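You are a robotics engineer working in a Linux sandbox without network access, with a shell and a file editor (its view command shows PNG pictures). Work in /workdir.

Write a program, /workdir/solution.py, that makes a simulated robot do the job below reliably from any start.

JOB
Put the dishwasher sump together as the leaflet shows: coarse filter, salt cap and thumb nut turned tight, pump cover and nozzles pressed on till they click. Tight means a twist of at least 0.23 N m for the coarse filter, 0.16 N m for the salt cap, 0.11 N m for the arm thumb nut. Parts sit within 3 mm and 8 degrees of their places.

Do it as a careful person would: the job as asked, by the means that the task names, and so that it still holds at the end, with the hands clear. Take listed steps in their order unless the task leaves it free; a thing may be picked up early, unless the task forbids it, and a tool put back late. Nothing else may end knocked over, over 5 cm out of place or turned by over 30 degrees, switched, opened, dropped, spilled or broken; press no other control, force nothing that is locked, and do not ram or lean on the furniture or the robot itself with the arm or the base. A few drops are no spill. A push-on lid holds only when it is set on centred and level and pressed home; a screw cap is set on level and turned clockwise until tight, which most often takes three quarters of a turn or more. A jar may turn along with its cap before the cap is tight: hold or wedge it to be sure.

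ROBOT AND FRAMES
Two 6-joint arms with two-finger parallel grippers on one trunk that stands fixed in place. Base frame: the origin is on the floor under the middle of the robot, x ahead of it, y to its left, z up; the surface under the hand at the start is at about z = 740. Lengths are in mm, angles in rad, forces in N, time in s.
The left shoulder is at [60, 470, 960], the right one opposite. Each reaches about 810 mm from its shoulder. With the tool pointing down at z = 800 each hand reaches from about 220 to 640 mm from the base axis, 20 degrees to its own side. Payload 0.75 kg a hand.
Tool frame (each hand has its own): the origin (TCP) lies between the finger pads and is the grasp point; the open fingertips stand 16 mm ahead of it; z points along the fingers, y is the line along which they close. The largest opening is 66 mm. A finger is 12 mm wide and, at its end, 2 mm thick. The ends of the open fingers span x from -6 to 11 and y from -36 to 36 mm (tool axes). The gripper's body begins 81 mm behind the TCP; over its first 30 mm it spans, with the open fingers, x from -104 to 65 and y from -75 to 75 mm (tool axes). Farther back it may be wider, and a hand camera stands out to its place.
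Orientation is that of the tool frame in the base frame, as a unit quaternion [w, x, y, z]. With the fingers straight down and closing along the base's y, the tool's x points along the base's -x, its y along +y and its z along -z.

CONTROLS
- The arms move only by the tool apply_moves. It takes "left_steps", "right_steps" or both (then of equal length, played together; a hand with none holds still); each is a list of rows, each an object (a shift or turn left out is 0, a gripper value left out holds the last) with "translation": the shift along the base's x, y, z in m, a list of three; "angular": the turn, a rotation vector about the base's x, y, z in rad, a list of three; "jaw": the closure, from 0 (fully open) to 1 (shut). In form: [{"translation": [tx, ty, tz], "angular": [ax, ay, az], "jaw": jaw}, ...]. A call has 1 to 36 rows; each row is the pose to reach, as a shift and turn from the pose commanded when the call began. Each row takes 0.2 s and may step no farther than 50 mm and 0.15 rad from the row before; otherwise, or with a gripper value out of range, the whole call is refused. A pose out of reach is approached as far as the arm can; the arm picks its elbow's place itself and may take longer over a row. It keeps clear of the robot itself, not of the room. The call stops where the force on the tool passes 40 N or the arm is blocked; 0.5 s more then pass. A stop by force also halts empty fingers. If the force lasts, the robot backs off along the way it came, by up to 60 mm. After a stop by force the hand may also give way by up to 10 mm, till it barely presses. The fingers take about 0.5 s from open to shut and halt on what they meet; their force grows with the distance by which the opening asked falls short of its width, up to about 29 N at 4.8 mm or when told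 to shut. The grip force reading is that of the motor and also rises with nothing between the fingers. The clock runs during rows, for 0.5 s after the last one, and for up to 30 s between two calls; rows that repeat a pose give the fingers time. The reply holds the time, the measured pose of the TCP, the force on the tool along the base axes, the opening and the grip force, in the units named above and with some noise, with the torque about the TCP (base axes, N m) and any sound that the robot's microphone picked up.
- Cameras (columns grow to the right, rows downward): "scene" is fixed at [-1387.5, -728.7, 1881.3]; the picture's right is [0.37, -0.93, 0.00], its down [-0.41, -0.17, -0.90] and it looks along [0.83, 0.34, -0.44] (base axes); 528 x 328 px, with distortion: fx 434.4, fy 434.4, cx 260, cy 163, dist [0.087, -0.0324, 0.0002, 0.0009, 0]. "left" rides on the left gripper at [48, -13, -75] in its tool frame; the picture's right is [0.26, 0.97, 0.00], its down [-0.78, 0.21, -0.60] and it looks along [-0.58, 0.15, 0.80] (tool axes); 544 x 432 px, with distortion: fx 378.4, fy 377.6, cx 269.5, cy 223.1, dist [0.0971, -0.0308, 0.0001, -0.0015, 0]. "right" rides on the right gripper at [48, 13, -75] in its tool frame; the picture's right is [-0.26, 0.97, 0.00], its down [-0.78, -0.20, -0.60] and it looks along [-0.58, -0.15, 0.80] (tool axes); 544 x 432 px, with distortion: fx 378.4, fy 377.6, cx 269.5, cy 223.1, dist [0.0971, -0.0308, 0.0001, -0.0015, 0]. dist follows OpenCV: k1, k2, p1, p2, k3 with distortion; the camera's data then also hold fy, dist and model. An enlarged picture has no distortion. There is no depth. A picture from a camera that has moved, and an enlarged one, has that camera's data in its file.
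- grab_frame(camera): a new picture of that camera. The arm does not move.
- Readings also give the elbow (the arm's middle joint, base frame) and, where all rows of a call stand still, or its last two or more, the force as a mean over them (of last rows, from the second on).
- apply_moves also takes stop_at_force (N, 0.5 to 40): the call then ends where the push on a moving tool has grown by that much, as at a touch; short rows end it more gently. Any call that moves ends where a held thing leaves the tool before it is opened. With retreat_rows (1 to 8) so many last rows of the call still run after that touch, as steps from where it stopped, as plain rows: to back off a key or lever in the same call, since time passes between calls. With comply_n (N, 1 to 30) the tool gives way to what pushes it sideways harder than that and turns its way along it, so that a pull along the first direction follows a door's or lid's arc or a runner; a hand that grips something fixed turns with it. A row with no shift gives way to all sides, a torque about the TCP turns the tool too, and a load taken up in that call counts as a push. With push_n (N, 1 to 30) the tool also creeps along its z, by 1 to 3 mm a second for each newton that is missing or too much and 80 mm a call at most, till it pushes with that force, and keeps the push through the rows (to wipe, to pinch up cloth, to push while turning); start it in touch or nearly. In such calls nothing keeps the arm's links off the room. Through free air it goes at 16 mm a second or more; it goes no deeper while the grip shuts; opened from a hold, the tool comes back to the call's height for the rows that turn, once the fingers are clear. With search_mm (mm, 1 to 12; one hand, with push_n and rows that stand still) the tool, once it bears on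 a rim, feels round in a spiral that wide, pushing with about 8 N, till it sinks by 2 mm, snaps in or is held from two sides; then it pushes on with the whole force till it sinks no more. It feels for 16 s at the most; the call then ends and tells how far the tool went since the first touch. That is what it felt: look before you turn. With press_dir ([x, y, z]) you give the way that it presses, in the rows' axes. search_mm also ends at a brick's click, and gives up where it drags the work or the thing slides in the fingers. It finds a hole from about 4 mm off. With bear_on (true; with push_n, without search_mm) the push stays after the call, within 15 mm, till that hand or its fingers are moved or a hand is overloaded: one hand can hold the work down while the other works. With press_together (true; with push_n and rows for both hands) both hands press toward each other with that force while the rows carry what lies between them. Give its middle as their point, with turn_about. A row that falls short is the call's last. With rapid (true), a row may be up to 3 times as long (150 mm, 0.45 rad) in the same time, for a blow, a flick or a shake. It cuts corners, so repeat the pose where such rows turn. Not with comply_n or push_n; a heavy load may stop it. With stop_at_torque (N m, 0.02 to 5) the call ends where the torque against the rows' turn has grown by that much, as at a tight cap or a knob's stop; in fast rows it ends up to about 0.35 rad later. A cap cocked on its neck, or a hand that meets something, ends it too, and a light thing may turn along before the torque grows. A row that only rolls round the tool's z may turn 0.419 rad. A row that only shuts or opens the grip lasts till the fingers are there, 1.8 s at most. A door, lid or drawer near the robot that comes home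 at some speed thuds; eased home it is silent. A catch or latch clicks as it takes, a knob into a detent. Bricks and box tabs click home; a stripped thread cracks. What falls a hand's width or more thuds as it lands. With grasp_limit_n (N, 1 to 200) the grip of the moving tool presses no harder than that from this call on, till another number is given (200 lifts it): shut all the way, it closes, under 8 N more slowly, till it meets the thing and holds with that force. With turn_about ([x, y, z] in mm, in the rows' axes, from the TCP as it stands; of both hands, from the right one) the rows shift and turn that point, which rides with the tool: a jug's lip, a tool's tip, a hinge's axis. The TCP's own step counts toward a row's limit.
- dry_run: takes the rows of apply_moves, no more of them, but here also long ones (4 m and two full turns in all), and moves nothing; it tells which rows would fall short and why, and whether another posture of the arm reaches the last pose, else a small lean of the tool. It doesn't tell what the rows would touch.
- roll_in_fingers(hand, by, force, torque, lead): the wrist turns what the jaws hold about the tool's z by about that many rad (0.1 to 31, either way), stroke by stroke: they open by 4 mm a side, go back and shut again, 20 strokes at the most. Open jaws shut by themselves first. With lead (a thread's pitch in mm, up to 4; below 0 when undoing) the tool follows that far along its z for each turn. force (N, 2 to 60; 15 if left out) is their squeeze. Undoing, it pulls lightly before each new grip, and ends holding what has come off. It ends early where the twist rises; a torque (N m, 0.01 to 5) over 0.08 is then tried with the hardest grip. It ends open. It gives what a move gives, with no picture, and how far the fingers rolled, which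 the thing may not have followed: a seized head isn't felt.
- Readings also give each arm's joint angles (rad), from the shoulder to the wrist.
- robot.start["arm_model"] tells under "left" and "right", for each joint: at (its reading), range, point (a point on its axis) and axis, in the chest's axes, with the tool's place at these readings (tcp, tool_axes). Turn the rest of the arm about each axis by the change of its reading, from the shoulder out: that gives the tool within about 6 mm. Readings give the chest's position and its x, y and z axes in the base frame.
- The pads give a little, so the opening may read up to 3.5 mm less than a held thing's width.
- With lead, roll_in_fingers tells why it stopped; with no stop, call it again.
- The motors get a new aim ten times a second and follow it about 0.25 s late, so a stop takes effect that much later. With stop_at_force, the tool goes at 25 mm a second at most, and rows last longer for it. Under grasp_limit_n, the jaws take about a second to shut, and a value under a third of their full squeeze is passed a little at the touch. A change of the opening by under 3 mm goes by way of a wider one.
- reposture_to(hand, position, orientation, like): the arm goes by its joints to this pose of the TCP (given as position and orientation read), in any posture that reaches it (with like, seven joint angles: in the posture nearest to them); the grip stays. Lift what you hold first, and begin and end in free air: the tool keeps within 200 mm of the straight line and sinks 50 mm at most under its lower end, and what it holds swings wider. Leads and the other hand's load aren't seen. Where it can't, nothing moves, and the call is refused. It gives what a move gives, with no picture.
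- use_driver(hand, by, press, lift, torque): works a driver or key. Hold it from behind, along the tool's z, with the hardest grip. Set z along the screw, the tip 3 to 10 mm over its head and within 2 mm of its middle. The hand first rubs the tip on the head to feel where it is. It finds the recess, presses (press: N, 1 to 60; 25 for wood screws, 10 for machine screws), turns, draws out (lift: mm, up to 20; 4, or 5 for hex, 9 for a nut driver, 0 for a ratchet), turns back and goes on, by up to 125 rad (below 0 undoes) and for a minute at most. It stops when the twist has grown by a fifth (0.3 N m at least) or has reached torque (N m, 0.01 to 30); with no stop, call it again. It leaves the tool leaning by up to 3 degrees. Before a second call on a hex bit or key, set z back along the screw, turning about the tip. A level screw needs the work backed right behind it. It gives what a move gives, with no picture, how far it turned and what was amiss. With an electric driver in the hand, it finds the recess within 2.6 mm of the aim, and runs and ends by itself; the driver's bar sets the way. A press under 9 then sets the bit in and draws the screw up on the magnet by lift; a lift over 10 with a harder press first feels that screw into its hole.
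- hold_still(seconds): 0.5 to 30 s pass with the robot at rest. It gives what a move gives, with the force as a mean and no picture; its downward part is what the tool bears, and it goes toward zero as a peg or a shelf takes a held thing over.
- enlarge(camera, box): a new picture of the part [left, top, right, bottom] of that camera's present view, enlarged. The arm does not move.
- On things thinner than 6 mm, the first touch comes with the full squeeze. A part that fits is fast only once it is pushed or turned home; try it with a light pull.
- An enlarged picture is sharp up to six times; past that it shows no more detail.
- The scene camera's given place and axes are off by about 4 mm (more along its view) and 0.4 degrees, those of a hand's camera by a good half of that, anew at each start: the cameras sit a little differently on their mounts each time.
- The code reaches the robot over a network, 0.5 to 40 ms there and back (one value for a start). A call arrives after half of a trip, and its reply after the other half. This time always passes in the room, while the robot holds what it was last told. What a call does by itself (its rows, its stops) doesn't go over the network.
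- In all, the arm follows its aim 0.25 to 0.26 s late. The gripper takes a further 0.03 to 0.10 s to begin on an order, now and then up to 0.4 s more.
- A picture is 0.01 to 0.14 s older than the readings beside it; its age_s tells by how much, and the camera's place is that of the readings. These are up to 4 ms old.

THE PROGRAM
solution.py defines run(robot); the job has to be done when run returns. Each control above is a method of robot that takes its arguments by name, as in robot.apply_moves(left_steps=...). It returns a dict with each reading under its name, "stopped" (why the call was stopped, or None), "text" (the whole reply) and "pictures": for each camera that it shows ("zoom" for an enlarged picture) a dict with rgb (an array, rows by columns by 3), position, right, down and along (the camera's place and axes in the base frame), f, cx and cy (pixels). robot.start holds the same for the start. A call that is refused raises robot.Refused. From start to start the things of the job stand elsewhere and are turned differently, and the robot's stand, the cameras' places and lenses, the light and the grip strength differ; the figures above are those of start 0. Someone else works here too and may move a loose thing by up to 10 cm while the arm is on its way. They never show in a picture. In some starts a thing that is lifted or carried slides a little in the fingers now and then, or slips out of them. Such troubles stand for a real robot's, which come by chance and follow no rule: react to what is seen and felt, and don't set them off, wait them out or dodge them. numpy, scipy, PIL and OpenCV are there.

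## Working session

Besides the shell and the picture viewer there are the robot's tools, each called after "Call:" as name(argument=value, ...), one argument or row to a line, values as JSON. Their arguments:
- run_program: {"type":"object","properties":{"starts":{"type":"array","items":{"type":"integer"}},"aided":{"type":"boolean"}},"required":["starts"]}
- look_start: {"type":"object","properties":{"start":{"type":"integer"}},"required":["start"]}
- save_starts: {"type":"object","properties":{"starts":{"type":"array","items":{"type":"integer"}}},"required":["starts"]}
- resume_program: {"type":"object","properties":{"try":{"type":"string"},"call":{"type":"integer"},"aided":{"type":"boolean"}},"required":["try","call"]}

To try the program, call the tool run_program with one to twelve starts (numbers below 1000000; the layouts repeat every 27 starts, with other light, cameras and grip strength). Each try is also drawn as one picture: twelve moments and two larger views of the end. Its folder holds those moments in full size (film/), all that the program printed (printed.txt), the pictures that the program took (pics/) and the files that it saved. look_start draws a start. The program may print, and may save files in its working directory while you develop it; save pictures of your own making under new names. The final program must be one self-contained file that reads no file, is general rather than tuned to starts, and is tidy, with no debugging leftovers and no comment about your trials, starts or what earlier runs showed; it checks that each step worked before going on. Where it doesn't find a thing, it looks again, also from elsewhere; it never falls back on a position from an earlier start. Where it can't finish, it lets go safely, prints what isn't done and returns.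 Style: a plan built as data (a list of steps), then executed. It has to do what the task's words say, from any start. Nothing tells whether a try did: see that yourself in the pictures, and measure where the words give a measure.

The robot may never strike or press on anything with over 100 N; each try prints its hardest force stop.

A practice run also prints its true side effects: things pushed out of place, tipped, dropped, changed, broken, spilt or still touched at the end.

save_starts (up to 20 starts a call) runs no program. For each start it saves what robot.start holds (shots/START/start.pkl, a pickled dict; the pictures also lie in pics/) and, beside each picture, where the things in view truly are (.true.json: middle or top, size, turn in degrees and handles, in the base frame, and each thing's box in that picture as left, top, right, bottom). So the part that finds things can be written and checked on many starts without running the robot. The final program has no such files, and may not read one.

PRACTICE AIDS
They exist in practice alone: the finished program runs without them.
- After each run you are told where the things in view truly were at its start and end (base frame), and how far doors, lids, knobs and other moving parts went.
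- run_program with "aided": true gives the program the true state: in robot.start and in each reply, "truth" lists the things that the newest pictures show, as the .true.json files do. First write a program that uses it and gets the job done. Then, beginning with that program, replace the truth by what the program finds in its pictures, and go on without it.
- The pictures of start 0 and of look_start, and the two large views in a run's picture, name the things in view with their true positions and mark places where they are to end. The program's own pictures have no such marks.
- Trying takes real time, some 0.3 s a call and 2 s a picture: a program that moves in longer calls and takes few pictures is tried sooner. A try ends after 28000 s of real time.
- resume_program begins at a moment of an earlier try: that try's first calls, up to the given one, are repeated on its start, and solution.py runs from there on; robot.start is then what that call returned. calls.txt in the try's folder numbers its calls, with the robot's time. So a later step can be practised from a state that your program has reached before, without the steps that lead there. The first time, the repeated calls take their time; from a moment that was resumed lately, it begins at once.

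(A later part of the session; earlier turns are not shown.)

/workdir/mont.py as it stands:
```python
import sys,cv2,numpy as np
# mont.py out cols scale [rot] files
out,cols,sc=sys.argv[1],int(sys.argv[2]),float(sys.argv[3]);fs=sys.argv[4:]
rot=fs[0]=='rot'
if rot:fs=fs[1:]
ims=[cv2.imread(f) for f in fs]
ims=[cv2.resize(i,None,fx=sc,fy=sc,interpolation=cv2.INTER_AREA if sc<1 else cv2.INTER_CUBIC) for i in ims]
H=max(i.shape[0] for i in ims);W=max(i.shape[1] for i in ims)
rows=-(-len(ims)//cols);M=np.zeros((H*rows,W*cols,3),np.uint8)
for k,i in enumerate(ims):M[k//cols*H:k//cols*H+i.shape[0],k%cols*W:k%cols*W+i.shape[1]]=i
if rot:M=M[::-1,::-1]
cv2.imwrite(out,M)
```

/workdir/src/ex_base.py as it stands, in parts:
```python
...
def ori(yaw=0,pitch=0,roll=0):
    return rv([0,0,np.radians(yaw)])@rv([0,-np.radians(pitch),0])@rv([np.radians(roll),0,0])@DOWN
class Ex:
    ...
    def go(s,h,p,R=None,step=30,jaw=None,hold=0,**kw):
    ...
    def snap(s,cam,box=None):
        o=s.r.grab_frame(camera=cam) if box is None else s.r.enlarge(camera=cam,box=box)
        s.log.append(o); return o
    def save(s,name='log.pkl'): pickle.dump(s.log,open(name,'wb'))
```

View /workdir/m.png

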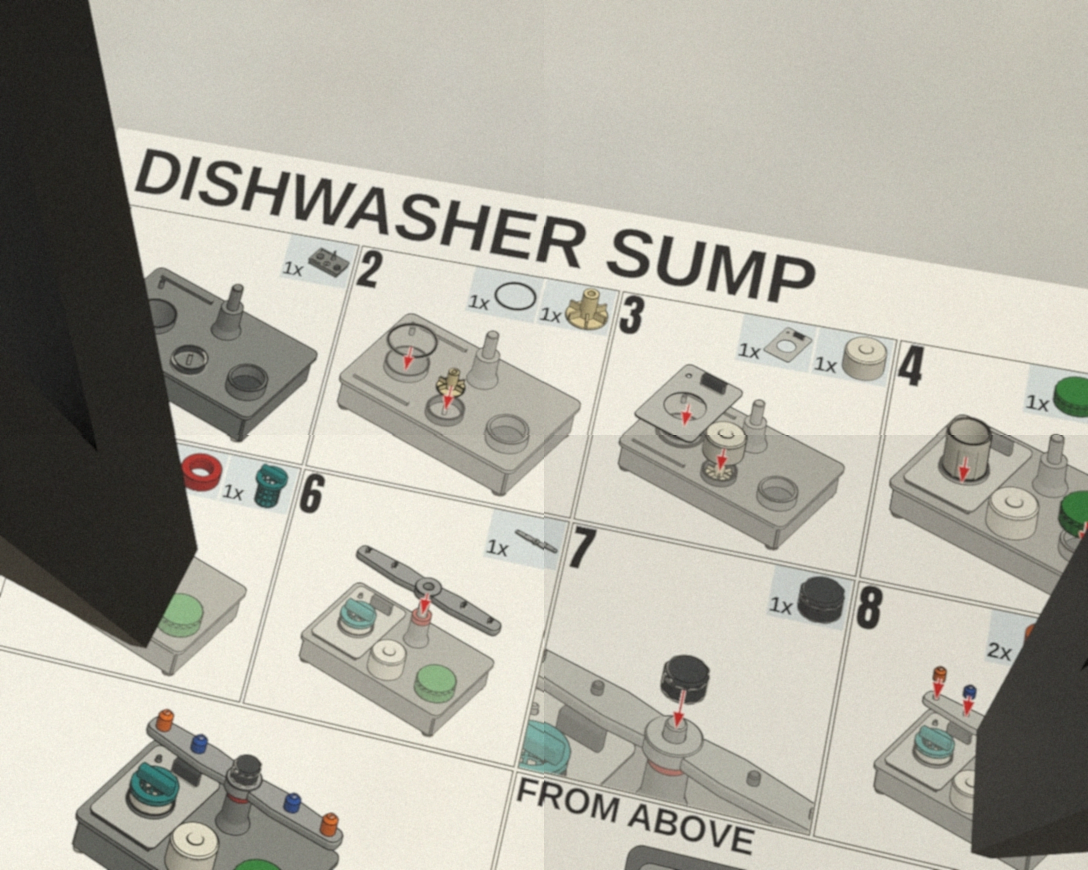

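View /workdir/m2.png

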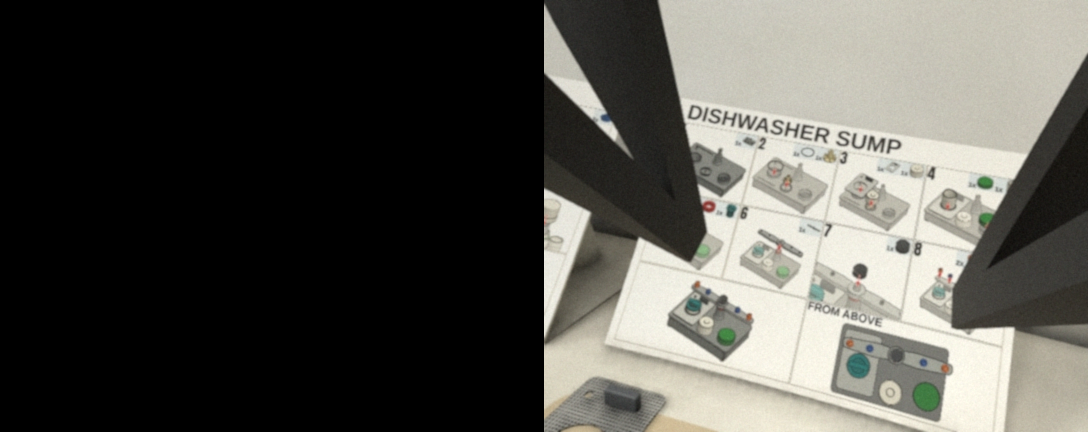

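```bash
cd /workdir; cat > src/ex1.py <<'E'
def run(robot):
    e=Ex(robot)
    e.go('right',[330,-250,1072])
    for y in [190,-50]:
        o=e.go('left',[490,y,1000],ori(-9,35))
        o=e.snap('left')
        for b in [[150,110,280,213],[260,110,390,213],[150,200,280,303],[260,200,390,303],[170,10,370,168]]:
            o=e.snap('left',b)
E
cat src/ex_base.py src/ex1.py > solution.py
```

```text
(no output)
```

Call:
run_program(
  starts=[0],
)

```text
start 0: the program ran to its end; ended at 6 s after 15 calls; force stops 0; side effects: none; picture: runs/004_start0/film.png
truly, at the start (base frame, mm): dishwasher sump middle [525.0, 35.0, 798.0], turned -90.0 degrees; sump seal middle [321.0, 192.0, 751.0], turned -115.0 degrees; flat screen middle [595.0, 259.0, 750.0], turned -91.0 degrees; fine filter middle [408.0, 163.0, 769.0], turned 172.0 degrees; pump impeller middle [658.0, -44.0, 753.0], turned -141.0 degrees; bearing ring middle [403.0, -176.0, 744.0], turned 133.0 degrees; spray arm middle [322.0, -31.0, 750.0], turned -83.0 degrees; coarse filter middle [630.0, -207.0, 773.0], turned 179.0 degrees; pump cover middle [494.0, -223.0, 756.0], turned 18.0 degrees; salt cap middle [483.0, -139.0, 750.0], turned 168.0 degrees; arm thumb nut middle [403.0, -37.0, 749.0], turned -76.0 degrees; blue nozzle middle [347.0, 291.0, 747.0], turned -119.0 degrees; orange nozzle middle [414.0, -228.0, 749.0], turned -119.0 degrees; blue nozzle middle [409.0, -93.0, 747.0], turned -109.0 degrees; seal rest middle [321.0, 192.0, 744.0], turned -115.0 degrees; yellow baby bottle middle [400.0, -305.0, 796.0], turned -90.0 degrees
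truly, at the end (base frame, mm): dishwasher sump middle [525.0, 35.0, 798.0], turned -90.0 degrees; flat screen middle [595.0, 259.0, 750.0], turned -91.0 degrees; fine filter middle [408.0, 163.0, 769.0], turned 172.0 degrees; pump impeller middle [658.0, -44.0, 753.0], turned -141.0 degrees; bearing ring middle [403.0, -176.0, 744.0], turned 133.0 degrees; spray arm middle [322.0, -31.0, 750.0], turned -83.0 degrees; coarse filter middle [630.0, -207.0, 773.0], turned 179.0 degrees; pump cover middle [494.0, -223.0, 756.0], turned 18.0 degrees; salt cap middle [483.0, -139.0, 750.0], turned 168.0 degrees; arm thumb nut middle [403.0, -37.0, 749.0], turned -76.0 degrees; orange nozzle middle [414.0, -228.0, 749.0], turned -119.0 degrees; blue nozzle middle [409.0, -93.0, 747.0], turned -109.0 degrees; yellow baby bottle middle [400.0, -305.0, 796.0], turned -90.0 degrees; bottle teat middle [315.0, -300.0, 758.0], turned -90.0 degrees; green baby bottle middle [485.0, -305.0, 796.0], turned -90.0 degrees; bottle teat middle [315.0, -368.0, 758.0], turned -90.0 degrees
right to [ 330. -250. 1072.] err [ 2.6  3.2 -4.8] [-0.57  0.69  0.11] F [7.5, 6.9, 4.5] w 66.0 None []
left to [ 490.  190. 1000.] err [ -1.   -1.5 -10.2] [0.2  1.64 0.  ] F [7.5, -7.2, -0.3] w 66.0 None []
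left to [ 490.  -50. 1000.] err [ 2.  28.8 -0.7] [-0.18  0.11 -0.32] F [-4.5, 7.1, -0.5] w 66.0 None []
```

```bash
cd /workdir; P=runs/004_start0/pics; ls $P | grep png; python3 mont.py m.png 2 1.3 rot $P/004_zoom.png $P/005_zoom.png $P/006_zoom.png $P/007_zoom.png; python3 mont.py m2.png 2 1.3 rot $P/011_zoom.png $P/012_zoom.png $P/015_zoom.png $P/009_left.png $P/010_left.png
```

```text
000_left.png
000_right.png
000_scene.png
003_left.png
004_zoom.png
005_zoom.png
006_zoom.png
007_zoom.png
008_zoom.png
011_left.png
012_zoom.png
013_zoom.png
014_zoom.png
015_zoom.png
016_zoom.png[ WARN:0@0.005] global loadsave.cpp:275 findDecoder imread_('runs/004_start0/pics/011_zoom.png'): can't open/read file: check file path/integrity
[ WARN:0@0.018] global loadsave.cpp:275 findDecoder imread_('runs/004_start0/pics/009_left.png'): can't open/read file: check file path/integrity
[ WARN:0@0.018] global loadsave.cpp:275 findDecoder imread_('runs/004_start0/pics/010_left.png'): can't open/read file: check file path/integrity
Traceback (most recent call last):
  File "/workdir/mont.py", line 7, in <module>
    ims=[cv2.resize(i,None,fx=sc,fy=sc,interpolation=cv2.INTER_AREA if sc<1 else cv2.INTER_CUBIC) for i in ims]
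         ~~~~~~~~~~^^^^^^^^^^^^^^^^^^^^^^^^^^^^^^^^^^^^^^^^^^^^^^^^^^^^^^^^^^^^^^^^^^^^^^^^^^^^^^
cv2.error: OpenCV(4.12.0) /io/opencv/modules/imgproc/src/resize.cpp:4208: error: (-215:Assertion failed) !ssize.empty() in function 'resize'
```

View /workdir/m.png

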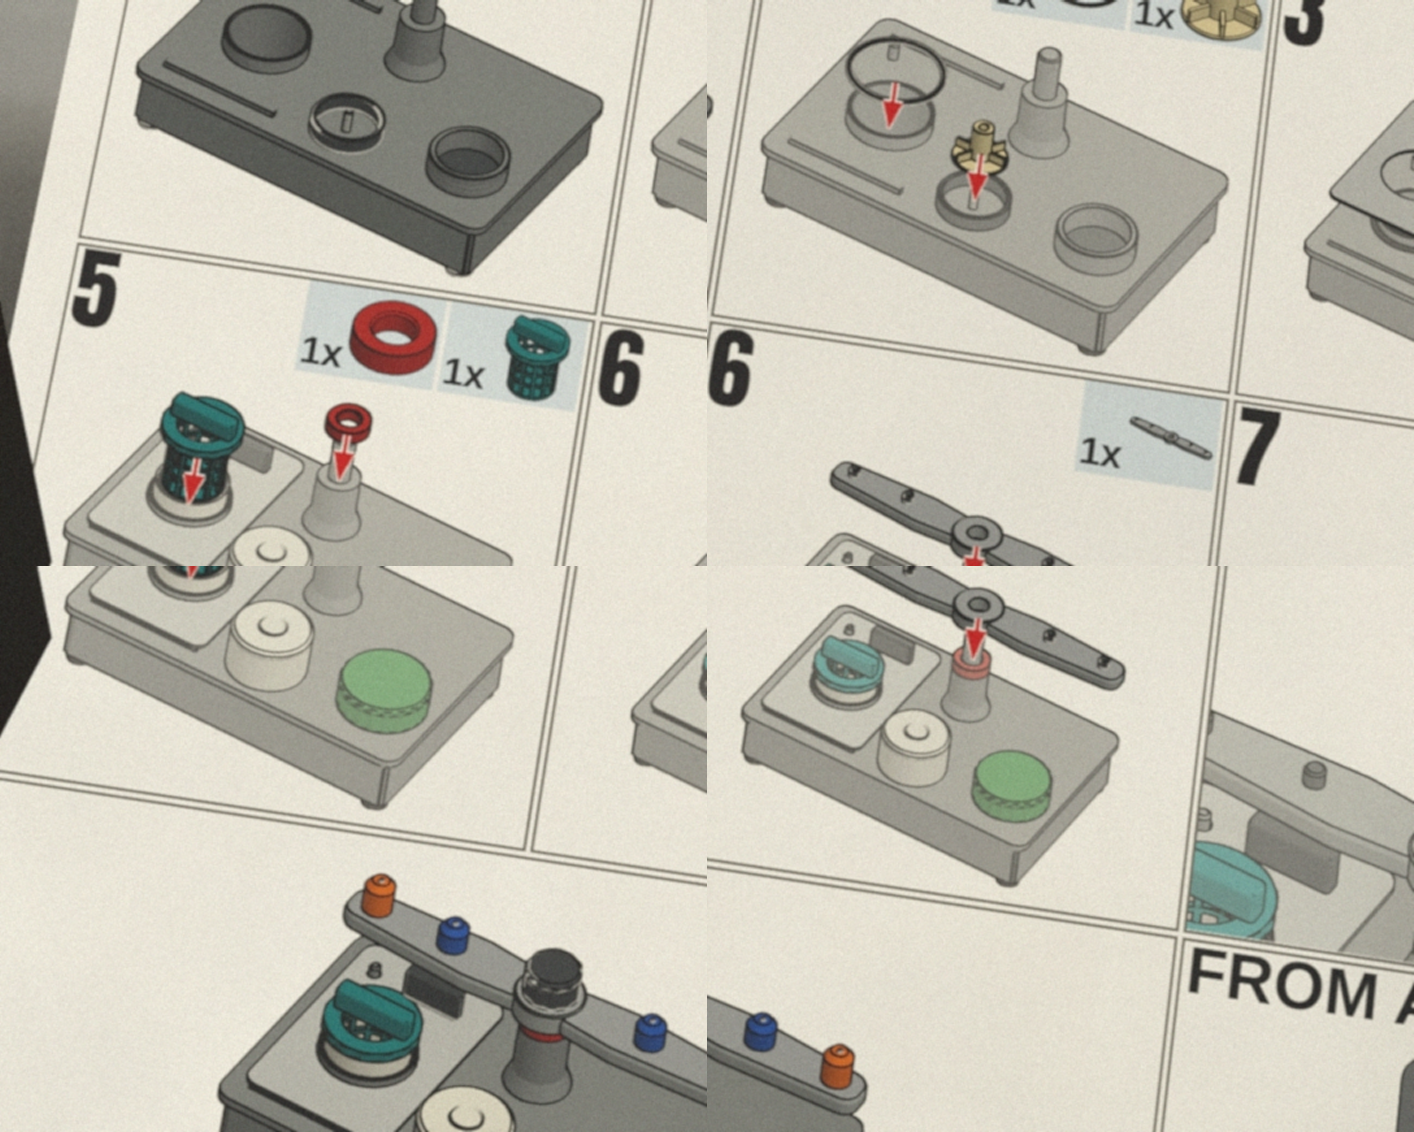

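```bash
cd /workdir; P=runs/004_start0/pics; python3 mont.py m2.png 2 1.1 rot $P/012_zoom.png $P/013_zoom.png $P/014_zoom.png $P/015_zoom.png $P/016_zoom.png $P/011_left.png
```

```text
(no output)
```

View /workdir/m2.png

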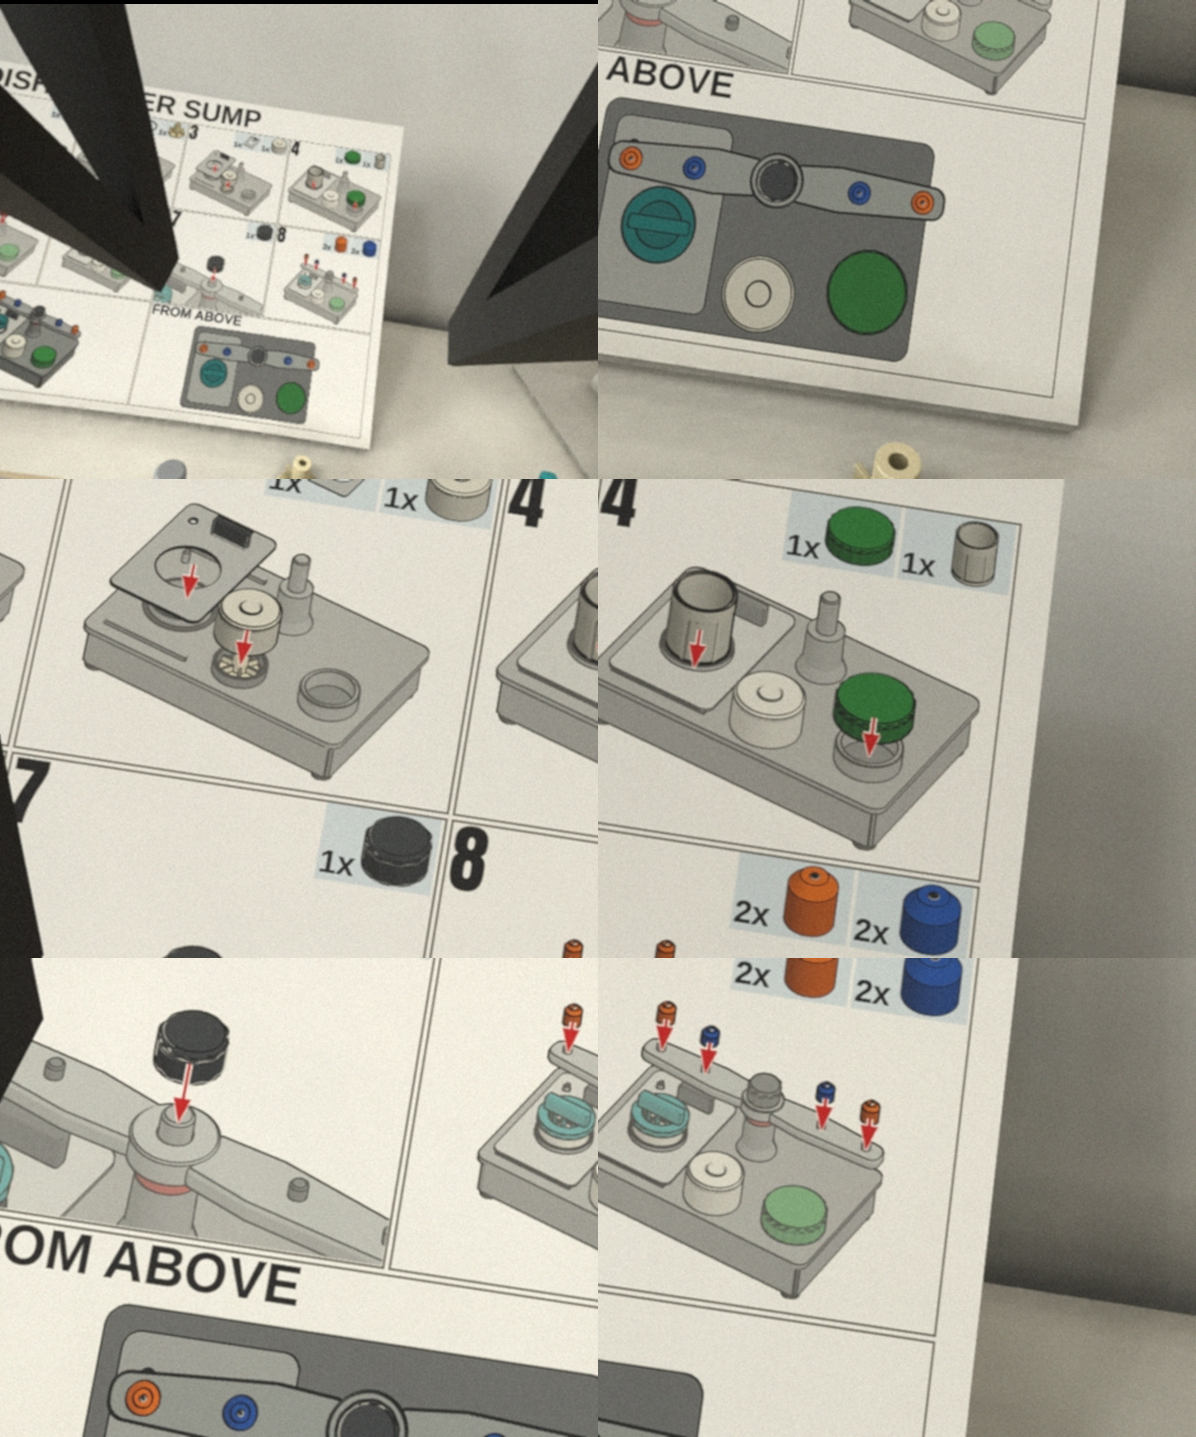

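Call:
look_start(
  start=5,
)

```text
time: 0.0
left_position: [375.3, 186.0, 1022.2]
left_orientation: [-0.004, 0.0, 1.0, 0.004]
left_wrist_force: [0.1, -0.4, -0.8]
left_ft_torque: [-0.04, 0.01, 0.0]
left_width: 66.0
left_finger_force: 0.1
left_joint angles: [0.735, 0.234, 0.0, 1.391, 0.0, 1.531, 0.733]
left_elbow: [154.0, 385.1, 1238.1]
right_position: [337.9, -104.8, 1016.8]
right_orientation: [-0.003, 0.0, 1.0, -0.004]
right_wrist_force: [-0.1, 0.2, -0.7]
right_ft_torque: [-0.02, 0.02, 0.03]
right_width: 66.0
right_finger_force: 0.1
right_joint angles: [0.92, 0.36, 0.0, 1.222, 0.002, 1.573, 0.918]
right_elbow: [158.0, -342.0, 1219.8]
chest position: [0.1, 0.1, 960.1]
chest axes: [[1.0, 0.0, 0.0], [0.0, 1.0, 0.0], [0.0, 0.0, 1.0]]
pictures: runs/005_start5/pics/000_scene.png, runs/005_start5/pics/000_right.png, runs/005_start5/pics/000_left.png
```

```bash
cd /workdir; python3 - <<'E'
import json,numpy as np
names=['dishwasher sump','sump seal','flat screen','fine filter','pump impeller','bearing ring','spray arm','coarse filter','pump cover','salt cap','arm thumb nut','blue nozzle','orange nozzle']
print('s  ',' '.join(n.split()[-1][:7].ljust(9) for n in names))
for s in range(27):
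    th={}
    for c in ['scene','left','right']:
        for t in json.load(open(f'shots/{s}/pics/000_{c}.true.json'))['things']:
            th[(t['name'],tuple(t['centre']))]=t
    row=[]
    for n in names:
        r=[]
        for (m,c),t in th.items():
            if m==n:
                dl=np.hypot(c[0]-60,c[1]-470);dr=np.hypot(c[0]-60,c[1]+470)
                r.append(('L%d'%dl if dl<dr else 'R%d'%dr)+('' if t['tilt']==0 else '!'))
        row.append(','.join(r).ljust(9))
    print(str(s).ljust(3),' '.join(row))
E
python3 -c "import torch" ; python3 -c "import numba"; pip list 2>/dev/null | head -40; which gcc g++ cc; python3 -c "
import cv2;print(cv2.imread('/workdir/runs/004_start0/film.png').shape,cv2.imread('/workdir/runs/004_start0/film/'+sorted(__import__('os').listdir('/workdir/runs/004_start0/film'))[-1]).shape)"
```

```text
s   sump      seal      screen    filter    impelle   ring      arm       filter    cover     cap       nut       nozzle    nozzle   
0   L636      L381      L575      L464      R734      R451      R511      R627      R499      R537      R552      L338,R513 R428     
1   R615      L466      L615      L337      R479      R443      R523      R574      R429      R341      R276      R474,R368 L497,L478
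2   R645      L469      L539      L338      L727      R386      R464      R626      R528      L551      R275      L425,R331 R506,R476
3   L656      L358      L500      L266      R395      L446      L424      R693      R558      R486      R453      L530,L512 L483,R564
4   L656      L418      L557      L362      R396      R499      R527      R565      R485      R380      R364      L473,R565 L528     
5   L612      L436      L557      L291      R508                L485      R350      R663      R435      R547      R566,L338 R486,R552
6   L608      L384      L508      L329      L509      L417      L450      R619      R577      R448      L434      L456      L568     
7   L610      L383      L541      L269      R511      R476      L351      R667      R444      L525      R552      L427,R630 R570,R374
8   R629      L482      L633      L388      R550      R607      R479      R564      R412      R320      R414      L539,R454 R697,R521
9   L603      L417      L538      L308      L456                L450      R618      L551      R531      R447      R617      R468,L517
10  R556      L527      L662      L421      R464      R436      R425      R547      R384      R293      R486                R421     
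11  L614      L409      L524      L285      R532      L483      L462      R575      R454      R686      L537      L405,R412 L614,R517
12  L643      L387      L603      L573      R619      R474      L462      R662      R557      R513      L455      R554,R573 L679,R404
13  L684      L439      L545      L505      R580      R311      R519      R578      R591      R438      R518      R442,R405 R473,R377
14  R605      L499      L618      L410      R607      R518      R491      R535      R436      R349      R314      L459,R498 L519     
15  R595      L441      L562      L512      R466      R416      R696      R621      R451      R341      R492      R423,R506 R566,L405
16  R663      L573      L684      L414      R546      R454      R508      R656      R529      R360      R318      L513,L604 R605,R586
17  L608      L398      L514      L311      R583      L494      L447      R546      R728      R489      L531      L539,R571 R386,L250
18  R638      L456      L575      L556      R578      R331      R484      R726      R644      R404      R427      L320      L512,R496
19  L543      L370      L510      L276      R670      R465      L410      R717      R550      R589      R489      L608      R534,R433
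20  R704      L508      L676      L419      R688      R664      R542      R628      R517      R401      R500      R557,R588 L559,R528
21  R618      L457      L589      L536      R476                R494      R531      R640      R420                R548      L358,R348
22  R616      L471      L610      L349      R644      R317      R484      R613      R463      R362      R248      R561,L503 R698,R418
23  L657      L420      L556      L407      L517                R472      R575      R671      R482      R354      L488,L365 R442,L544
24  L644      L379      L541      L290      R668      R404      L489      R329      R599      R446      R538      R504      R545,R589
25  R644      L425      L561      L369      R378      R232      L521      R587      R356      R471      R443      L550,L723 L687,R716
26  L639      L439      L545      L318      R347      R540      L474      R661      L491      R510      R465      R445,L344 L417,R377
(1000, 1280, 3) (400, 640, 3)Traceback (most recent call last):
  File "<string>", line 1, in <module>
    import torch
ModuleNotFoundError: No module named 'torch'
Traceback (most recent call last):
  File "<string>", line 1, in <module>
    import numba
ModuleNotFoundError: No module named 'numba'
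which: no gcc in (/usr/local/sbin:/usr/local/bin:/usr/sbin:/usr/bin:/sbin:/bin)
which: no g++ in (/usr/local/sbin:/usr/local/bin:/usr/sbin:/usr/bin:/sbin:/bin)
which: no cc in (/usr/local/sbin:/usr/local/bin:/usr/sbin:/usr/bin:/sbin:/bin)
```

View /workdir/runs/004_start0/film.png

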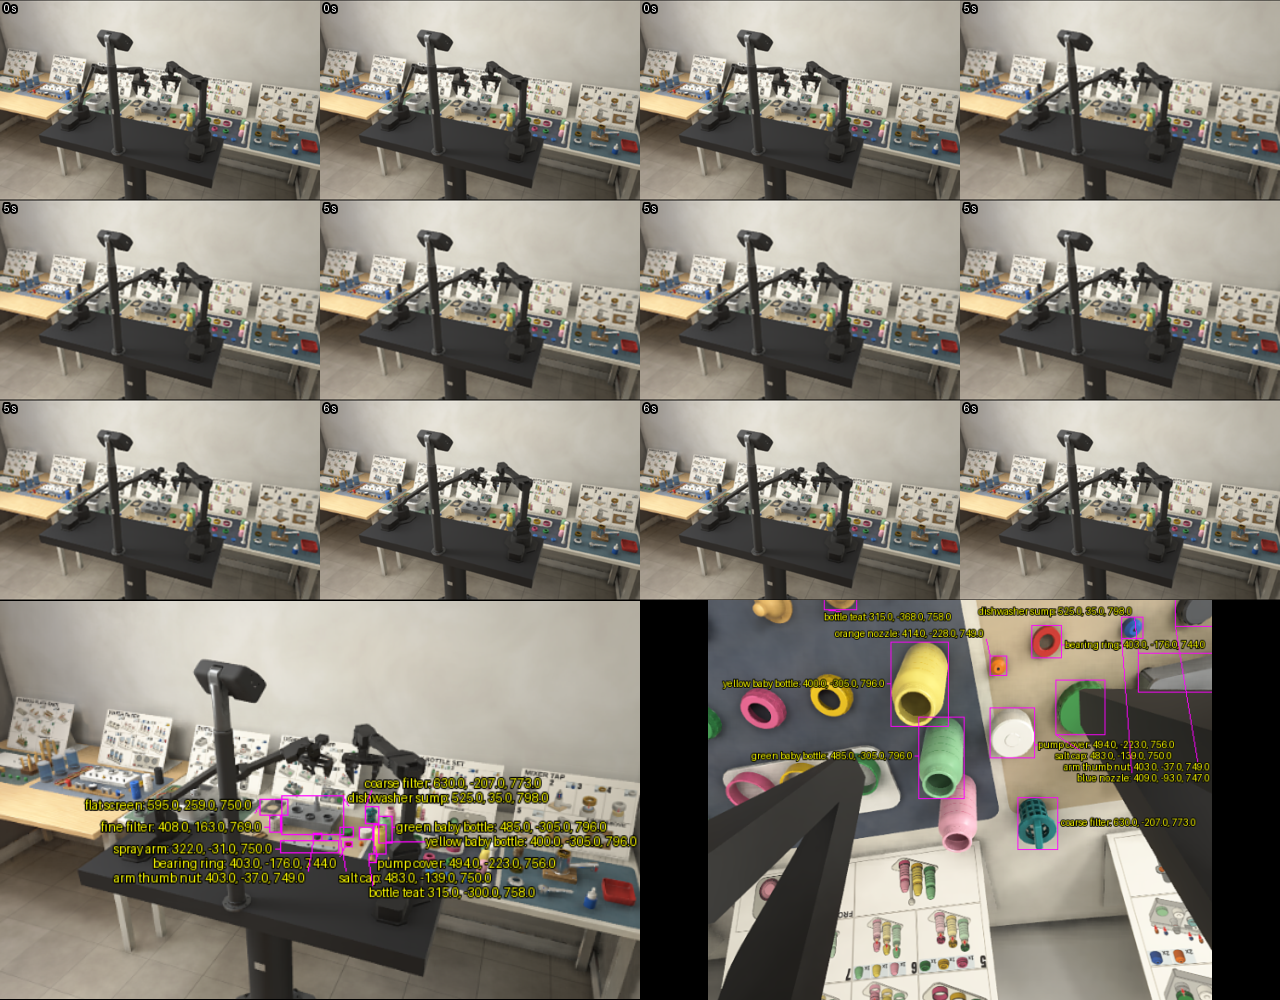

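```bash
cd /workdir; python3 mont.py m.png 4 0.7 $(for s in 1 3 5 8 12 14 16 18; do echo shots/$s/pics/000_right.png shots/$s/pics/000_left.png; done)
```

```text
(no output)
```

View /workdir/m.png

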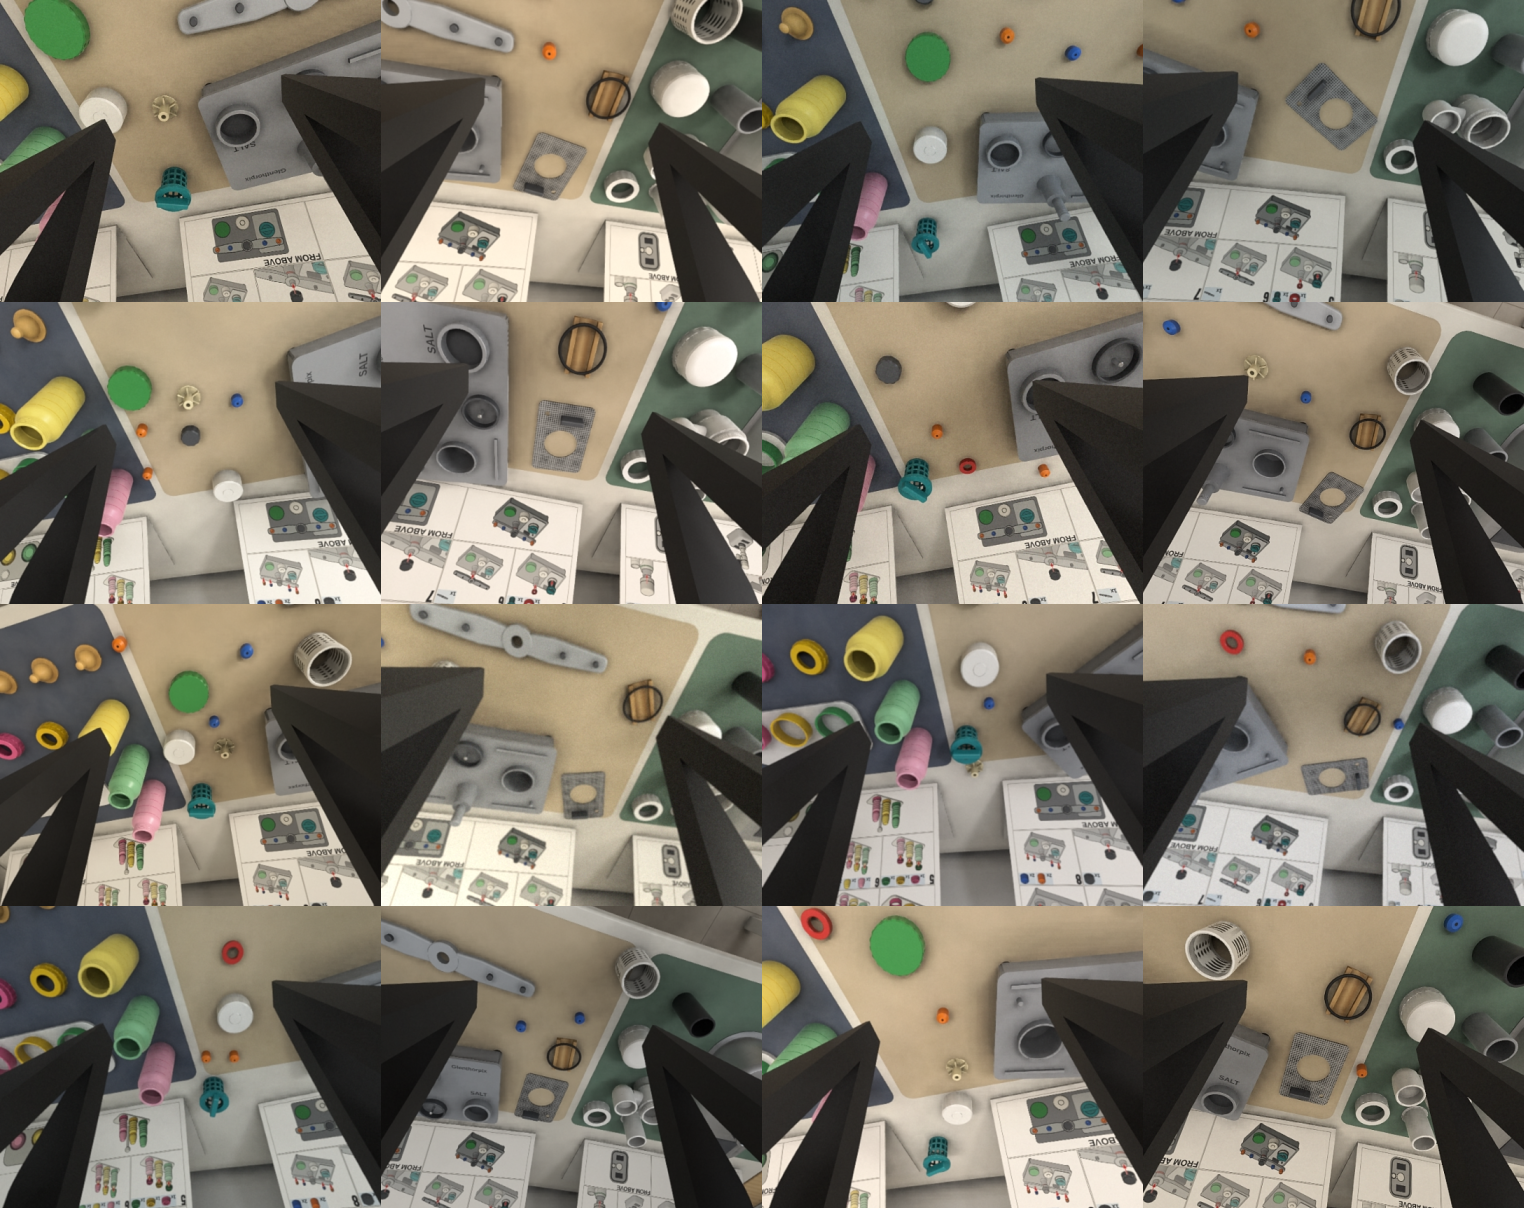

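```bash
cd /workdir; cat >> src/ex_base.py <<'E'
CAMP={'left':np.array([48.,-13,-75]),'right':np.array([48.,13,-75])}
SH={'left':np.array([60.,470,960]),'right':np.array([60.,-470,960])}
def proj(pic,P):
    d=np.asarray(P,float)-pic['position'];x=d@pic['right']/(d@pic['along']);y=d@pic['down']/(d@pic['along'])
    return np.array([pic['cx']+pic['f']*x,pic['cy']+pic['f']*y])
def view_pose(h,target,dist,elev,az):
    """camera at dist from target, looking along azimuth az (deg) with elevation elev; target a little above picture's middle"""
    s=1 if h=='left' else -1
    R=ori(az-s*16,61-elev)
    d=np.array([np.cos(np.radians(az))*np.cos(np.radians(elev)),np.sin(np.radians(az))*np.cos(np.radians(elev)),-np.sin(np.radians(elev))])
    c=np.array(target)-dist*d
    return c-R@CAMP[h],R
def reach(h,p,R): return np.linalg.norm(p-200*R[:,2]-SH[h])
def zoom_at(e,h,P,half):
    o=e.snap(h);pic=o['pictures'][h]
    u=proj(pic,P);u=np.clip(u,[half,half*.794],[544-half,432-half*.794])
    return e.snap(h,[int(u[0]-half),int(u[1]-half*.794),int(u[0]+half),int(u[1]+half*.794)])
E
cat > src/ex1.py <<'E'
def run(robot):
    e=Ex(robot)
    t0=time.time()
    e.go('right',[330,-330,1072])
    S=[525,35,790]
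    for tgt,dist,el,az in [(S,300,50,-10),(S,300,65,-50),(S,330,35,-30),([525,90,790],220,70,-70),(S,300,50,-100),(S,300,30,-80)]:
        p,R=view_pose('left',tgt,dist,el,az); print('reach',reach('left',p,R),p)
        e.go('left',p,R,hold=2); zoom_at(e,'left',tgt,150)
    e.go('left',[330,330,1072],ori(0,0))
    for tgt,dist,el,az in [(S,300,50,20),(S,330,65,55),(S,330,35,30),([525,-30,790],220,70,70),(S,330,45,100)]:
        p,R=view_pose('right',tgt,dist,el,az); print('reach',reach('right',p,R),p)
        e.go('right',p,R,hold=2); zoom_at(e,'right',tgt,150)
    print(time.time()-t0)
    e.go('right',[380,-100,950],ori(0,0),hold=2)
    for ax in range(3):
        p=np.array([380,-100,950.])
        for d in [1]*6+[-1]*14+[2]*4:
            p[ax]+=d*1.0; e.log.append(e.go('right',p))
    print(time.time()-t0)
    e.save()
E
cat src/ex_base.py src/ex1.py > solution.py
```

```text
(no output)
```

Call:
run_program(
  starts=[0],
  aided=true,
)

```text
start 0: the program ran to its end; ended at 89 s after 108 calls; force stops 0; side effects: none; picture: runs/006_start0/film.png
truly, at the start (base frame, mm): dishwasher sump middle [525.0, 35.0, 798.0], turned -90.0 degrees; sump seal middle [321.0, 192.0, 751.0], turned -115.0 degrees; flat screen middle [595.0, 259.0, 750.0], turned -91.0 degrees; fine filter middle [408.0, 163.0, 769.0], turned 172.0 degrees; pump impeller middle [658.0, -44.0, 753.0], turned -141.0 degrees; bearing ring middle [403.0, -176.0, 744.0], turned 133.0 degrees; spray arm middle [322.0, -31.0, 750.0], turned -83.0 degrees; coarse filter middle [630.0, -207.0, 773.0], turned 179.0 degrees; pump cover middle [494.0, -223.0, 756.0], turned 18.0 degrees; salt cap middle [483.0, -139.0, 750.0], turned 168.0 degrees; arm thumb nut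 middle [403.0, -37.0, 749.0], turned -76.0 degrees; blue nozzle middle [347.0, 291.0, 747.0], turned -119.0 degrees; orange nozzle middle [414.0, -228.0, 749.0], turned -119.0 degrees; blue nozzle middle [409.0, -93.0, 747.0], turned -109.0 degrees; seal rest middle [321.0, 192.0, 744.0], turned -115.0 degrees; yellow baby bottle middle [400.0, -305.0, 796.0], turned -90.0 degrees
truly, at the end (base frame, mm): dishwasher sump middle [525.0, 35.0, 798.0], turned -90.0 degrees; flat screen middle [595.0, 259.0, 750.0], turned -91.0 degrees; fine filter middle [408.0, 163.0, 769.0], turned 172.0 degrees; pump impeller middle [658.0, -44.0, 753.0], turned -141.0 degrees; bearing ring middle [403.0, -176.0, 744.0], turned 133.0 degrees; spray arm middle [322.0, -31.0, 750.0], turned -83.0 degrees; coarse filter middle [630.0, -207.0, 773.0], turned 179.0 degrees; pump cover middle [494.0, -223.0, 756.0], turned 18.0 degrees; salt cap middle [483.0, -139.0, 750.0], turned 168.0 degrees; arm thumb nut middle [403.0, -37.0, 749.0], turned -76.0 degrees; orange nozzle middle [414.0, -228.0, 749.0], turned -119.0 degrees; blue nozzle middle [409.0, -93.0, 747.0], turned -109.0 degrees; orange nozzle middle [283.0, -196.0, 749.0], turned 14.0 degrees; yellow baby bottle middle [400.0, -305.0, 796.0], turned -90.0 degrees; bottle teat middle [315.0, -300.0, 758.0], turned -90.0 degrees; green baby bottle middle [485.0, -305.0, 796.0], turned -90.0 degrees
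2.19  -8.07 -19.14] F [-4.7, -7.7, -3.2] w 66.0 None []
right to [ 380. -100.  953.] err [-40.9  16.4 -37.5] [ -2.08  -8.07 -19.14] F [-3.9, -7.2, -2.6] w 66.0 None []
right to [ 380. -100.  954.] err [-40.6  16.5 -37.7] [ -2.08  -8.07 -19.14] F [-4.6, -7.3, -3.2] w 66.0 None []
right to [ 380. -100.  955.] err [-40.7  16.4 -38.5] [ -2.19  -8.07 -19.14] F [-3.1, -5.5, -3.4] w 66.0 None []
right to [ 380. -100.  956.] err [-41.1  16.  -39.1] [ -2.42  -8.07 -19.14] F [-3.3, -6.4, -2.7] w 66.0 None []
right to [ 380. -100.  955.] err [-41.   16.2 -37.7] [ -2.42  -8.07 -19.14] F [-1.0, -3.2, -1.9] w 66.0 None []
right to [ 380. -100.  954.] err [-41.   16.3 -36.6] [ -2.42  -8.07 -19.14] F [1.0, -0.2, -1.1] w 66.0 None []
right to [ 380. -100.  953.] err [-41.   16.5 -35.4] [ -2.31  -8.07 -19.14] F [-2.0, -3.2, -1.1] w 66.0 None []
right to [ 380. -100.  952.] err [-40.4  17.5 -34.1] [ -1.96  -8.07 -19.14] F [1.7, 1.1, 1.0] w 66.0 None []
right to [ 380. -100.  951.] err [-40.3  17.7 -33.2] [ -1.96  -8.18 -19.14] F [2.4, 2.3, 2.3] w 66.0 None []
right to [ 380. -100.  950.] err [-40.2  17.9 -32.2] [ -1.84  -8.18 -19.14] F [0.4, -1.0, 0.4] w 66.0 None []
right to [ 380. -100.  949.] err [-40.   18.9 -31.6] [ -1.61  -8.3  -19.14] F [2.9, 3.4, 2.5] w 66.0 None []
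right to [ 380. -100.  948.] err [-40.   18.8 -30.8] [ -1.61  -8.3  -19.14] F [1.1, 3.0, 2.8] w 66.0 None []
right to [ 380. -100.  947.] err [-40.   18.9 -30.5] [ -1.5   -8.3  -19.14] F [4.0, 3.8, 2.2] w 66.0 None []
right to [ 380. -100.  946.] err [-40.   18.8 -30.1] [ -1.5   -8.3  -19.02] F [1.5, 3.2, 2.4] w 66.0 None []
right to [ 380. -100.  945.] err [-39.9  19.1 -29.3] [ -1.38  -8.29 -19.  ] F [2.3, 4.5, 2.9] w 66.0 None []
right to [ 380. -100.  944.] err [-39.8  19.2 -28.5] [ -1.27  -8.42 -19.02] F [0.6, 0.5, 3.6] w 66.0 None []
right to [ 380. -100.  943.] err [-39.6  19.4 -28. ] [ -1.27  -8.41 -19.14] F [1.7, 3.6, 2.7] w 66.0 None []
right to [ 380. -100.  942.] err [-39.7  19.4 -27.5] [ -1.27  -8.41 -19.14] F [2.6, 4.8, 3.1] w 66.0 None []
right to [ 380. -100.  944.] err [-39.8  19.4 -29.8] [ -1.27  -8.41 -19.14] F [1.1, 1.3, 2.0] w 66.0 None []
right to [ 380. -100.  946.] err [-39.9  19.1 -31.9] [ -1.27  -8.41 -19.14] F [0.4, 0.5, -0.1] w 66.0 None []
right to [ 380. -100.  948.] err [-40.5  18.2 -34.2] [ -1.5   -8.3  -19.14] F [-0.9, -1.2, -0.5] w 66.0 None []
right to [ 380. -100.  950.] err [-40.8  17.2 -35.9] [ -1.96  -8.18 -19.25] F [-1.6, -3.5, -1.3] w 66.0 None []
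97.36866545677185
```

```bash
cd /workdir; cut -c1-120 runs/006_start0/printed.txt | head -52; python3 mont.py m.png 3 0.9 $(ls runs/006_start0/pics/*zoom.png)
```

```text
right to [ 330. -330. 1072.] err [ 1.8  3.4 -1.2] [-0.11  0.69 -0.  ] F [7.5, 4.6, 4.5] w 66.0 None []
reach 536.4594310510327 [396.00397969  53.24138722 955.35012596]
left to [396.   53.2 955.4] err [-4.   2.1  3.1] [-0.25  0.7   0.08] F [-6.8, 7.6, -2.2] w 66.0 None []
reach 610.3945370415316 [472.72781867  98.44695075 983.7267216 ]
left to [472.7  98.4 983.7] err [-8.6 -3.6 -5.8] [-0.92  0.88  4.13] F [-4.4, 3.5, -1.6] w 66.0 None []
reach 396.19097292231163 [353.05517378 124.5064703  932.91248557]
left to [353.1 124.5 932.9] err [-7.9 -2.  -9.3] [-1.43  1.56  3.4 ] F [6.0, -6.1, 0.1] w 66.0 None []
reach 610.60565283997 [514.72188513 126.02392181 915.14689671]
left to [514.7 126.  915.1] err [-9.7 -4.3 -1.6] [-1.71  0.77  4.04] F [-7.5, 4.5, -0.5] w 66.0 None []
reach 600.4441790616094 [543.24138722 163.99602031 955.35012596]
left to [543.2 164.  955.4] err [-9.2 -4.3 -5.1] [-0.17  3.63  3.77] F [-13.0, 6.7, -2.9] w 66.0 None []
reach 476.1532956790292 [484.47523202 210.16680225 900.43428004]
left to [484.5 210.2 900.4] err [-12.1  -3.9 -13. ] [-0.53  5.46  2.81] F [9.1, -2.5, -0.6] w 66.0 None []
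left to [ 330.  330. 1072.] err [-5.4 -4.9 -4. ] [ 0.   -0.57  3.78] F [0.7, 0.4, -5.3] w 66.0 None []
reach 573.1880569870516 [401.13130274  -5.36418341 955.35012596]
right to [401.1  -5.4 955.4] err [-1.1 -3.3 -1.5] [ 0.42  0.4  -0.13] F [-10.5, -14.8, -4.0] w 66.0 None []
reach 655.1198210241536 [ 471.18437992  -43.14699513 1010.91595521]
right to [ 471.2  -43.1 1010.9] err [-41.7  18.  -37.2] [  6.31  -4.04 -19.26] F [-6.3, -7.2, -2.6] w 66.0 None []
reach 448.78382592629924 [353.05517378 -54.5064703  932.91248557]
right to [353.1 -54.5 932.9] err [-40.9  17.9 -45.3] [  9.8    0.09 -17.84] F [4.3, 6.6, -3.7] w 66.0 None []
reach 649.2007965402499 [514.72188513 -66.02392181 915.14689671]
right to [514.7 -66.  915.1] err [-42.1  21.2 -34. ] [  7.76  -3.55 -18.93] F [3.6, 4.2, 1.6] w 66.0 None []
reach 621.1655338226018 [ 547.91524731 -129.04992144  964.48120368]
right to [ 547.9 -129.   964.5] err [-43.4  18.9 -56.8] [  3.47  10.79 -19.06] F [-3.5, -0.9, -5.5] w 66.0 None []
42.44699811935425
right to [ 380. -100.  950.] err [-40.3  16.6 -31.3] [ -1.61  -8.3  -19.25] F [-4.0, -8.3, -1.1] w 66.0 None []
right to [ 381. -100.  950.] err [-41.3  16.8 -31.2] [ -1.5   -8.3  -19.14] F [-4.0, -8.4, -1.3] w 66.0 None []
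right to [ 382. -100.  950.] err [-42.2  17.  -31.1] [ -1.5   -8.3  -19.14] F [-5.9, -8.9, -2.8] w 66.0 None []
right to [ 383. -100.  950.] err [-42.3  17.9 -29.9] [ -1.38  -8.3  -19.14] F [-6.5, -11.0, -1.5] w 66.0 None []
right to [ 384. -100.  950.] err [-42.9  18.5 -29.9] [ -1.38  -8.3  -19.14] F [-6.7, -11.2, -1.5] w 66.0 None []
right to [ 385. -100.  950.] err [-43.3  18.2 -30.5] [ -1.38  -8.3  -19.25] F [-6.3, -8.5, -1.2] w 66.0 None []
right to [ 386. -100.  950.] err [-43.3  17.7 -30.1] [ -1.38  -8.3  -19.25] F [-6.8, -9.0, -1.1] w 66.0 None []
right to [ 385. -100.  950.] err [-42.2  17.8 -30.1] [ -1.27  -8.3  -19.25] F [-6.5, -7.8, -1.0] w 66.0 None []
right to [ 384. -100.  950.] err [-41.1  17.8 -30. ] [ -1.27  -8.3  -19.25] F [-3.3, -5.5, -0.2] w 66.0 None []
right to [ 383. -100.  950.] err [-40.1  17.9 -30. ] [ -1.27  -8.3  -19.25] F [-3.1, -4.6, 0.4] w 66.0 None []
right to [ 382. -100.  950.] err [-39.2  18.  -30.1] [ -1.27  -8.3  -19.25] F [-0.6, -1.0, 1.5] w 66.0 None []
right to [ 381. -100.  950.] err [-39.1  18.8 -30.4] [ -1.27  -8.3  -19.14] F [1.3, 0.9, 1.3] w 66.0 None []
right to [ 380. -100.  950.] err [-38.9  19.1 -30.5] [ -1.38  -8.3  -19.14] F [1.4, 1.3, 2.1] w 66.0 None []
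right to [ 379. -100.  950.] err [-38.1  19.  -30.7] [ -1.38  -8.3  -19.14] F [4.5, 4.2, 2.7] w 66.0 None []
right to [ 378. -100.  950.] err [-38.2  18.2 -32.2] [ -1.61  -8.3  -19.14] F [3.6, 5.5, 2.0] w 66.0 None []
right to [ 377. -100.  950.] err [-38.5  18.7 -32.4] [ -1.73  -8.3  -19.14] F [3.1, 5.0, 2.1] w 66.0 None []
right to [ 376. -100.  950.] err [-38.7  18.6 -33.5] [ -1.73  -8.18 -19.14] F [3.5, 5.9, 0.8] w 66.0 None []
right to [ 375. -100.  950.] err [-38.7  18.5 -33.9] [ -1.84  -8.18 -19.25] F [3.8, 6.5, 1.6] w 66.0 None []
right to [ 374. -100.  950.] err [-38.6  18.5 -34.7] [ -1.96  -8.18 -19.25] F [4.5, 7.6, 2.7] w 66.0 None []
right to [ 373. -100.  950.] err [-38.9  18.3 -35.5] [ -2.07  -8.07 -19.25] F [4.8, 6.7, 1.4] w 66.0 None []
right to [ 372. -100.  950.] err [-39.4  18.6 -36.1] [ -2.07  -7.95 -19.25] F [3.6, 5.7, 0.5] w 66.0 None []
right to [ 374. -100.  950.] err [-41.4  18.6 -36.1] [ -2.07  -7.95 -19.25] F [1.9, 3.6, 0.3] w 66.0 None []
right to [ 376. -100.  950.] err [-42.5  18.2 -36.2] [ -2.07  -7.95 -19.36] F [-0.6, -1.4, 0.9] w 66.0 None []
right to [ 378. -100.  950.] err [-43.3  17.4 -35.9] [ -2.07  -8.07 -19.25] F [-3.3, -5.0, -0.8] w 66.0 None []
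right to [ 380. -100.  950.] err [-43.6  17.8 -34.5] [ -1.84  -8.18 -19.25] F [-6.2, -8.1, -2.4] w 66.0 None []
right to [380. -99. 950.] err [-43.4  16.9 -34.3] [ -1.84  -8.18 -19.25] F [-5.3, -7.2, -1.9] w 66.0 None []
right to [380. -98. 950.] err [-43.   16.4 -33.9] [ -1.73  -8.18 -19.25] F [-5.1, -9.0, -2.4] w 66.0 None []
```

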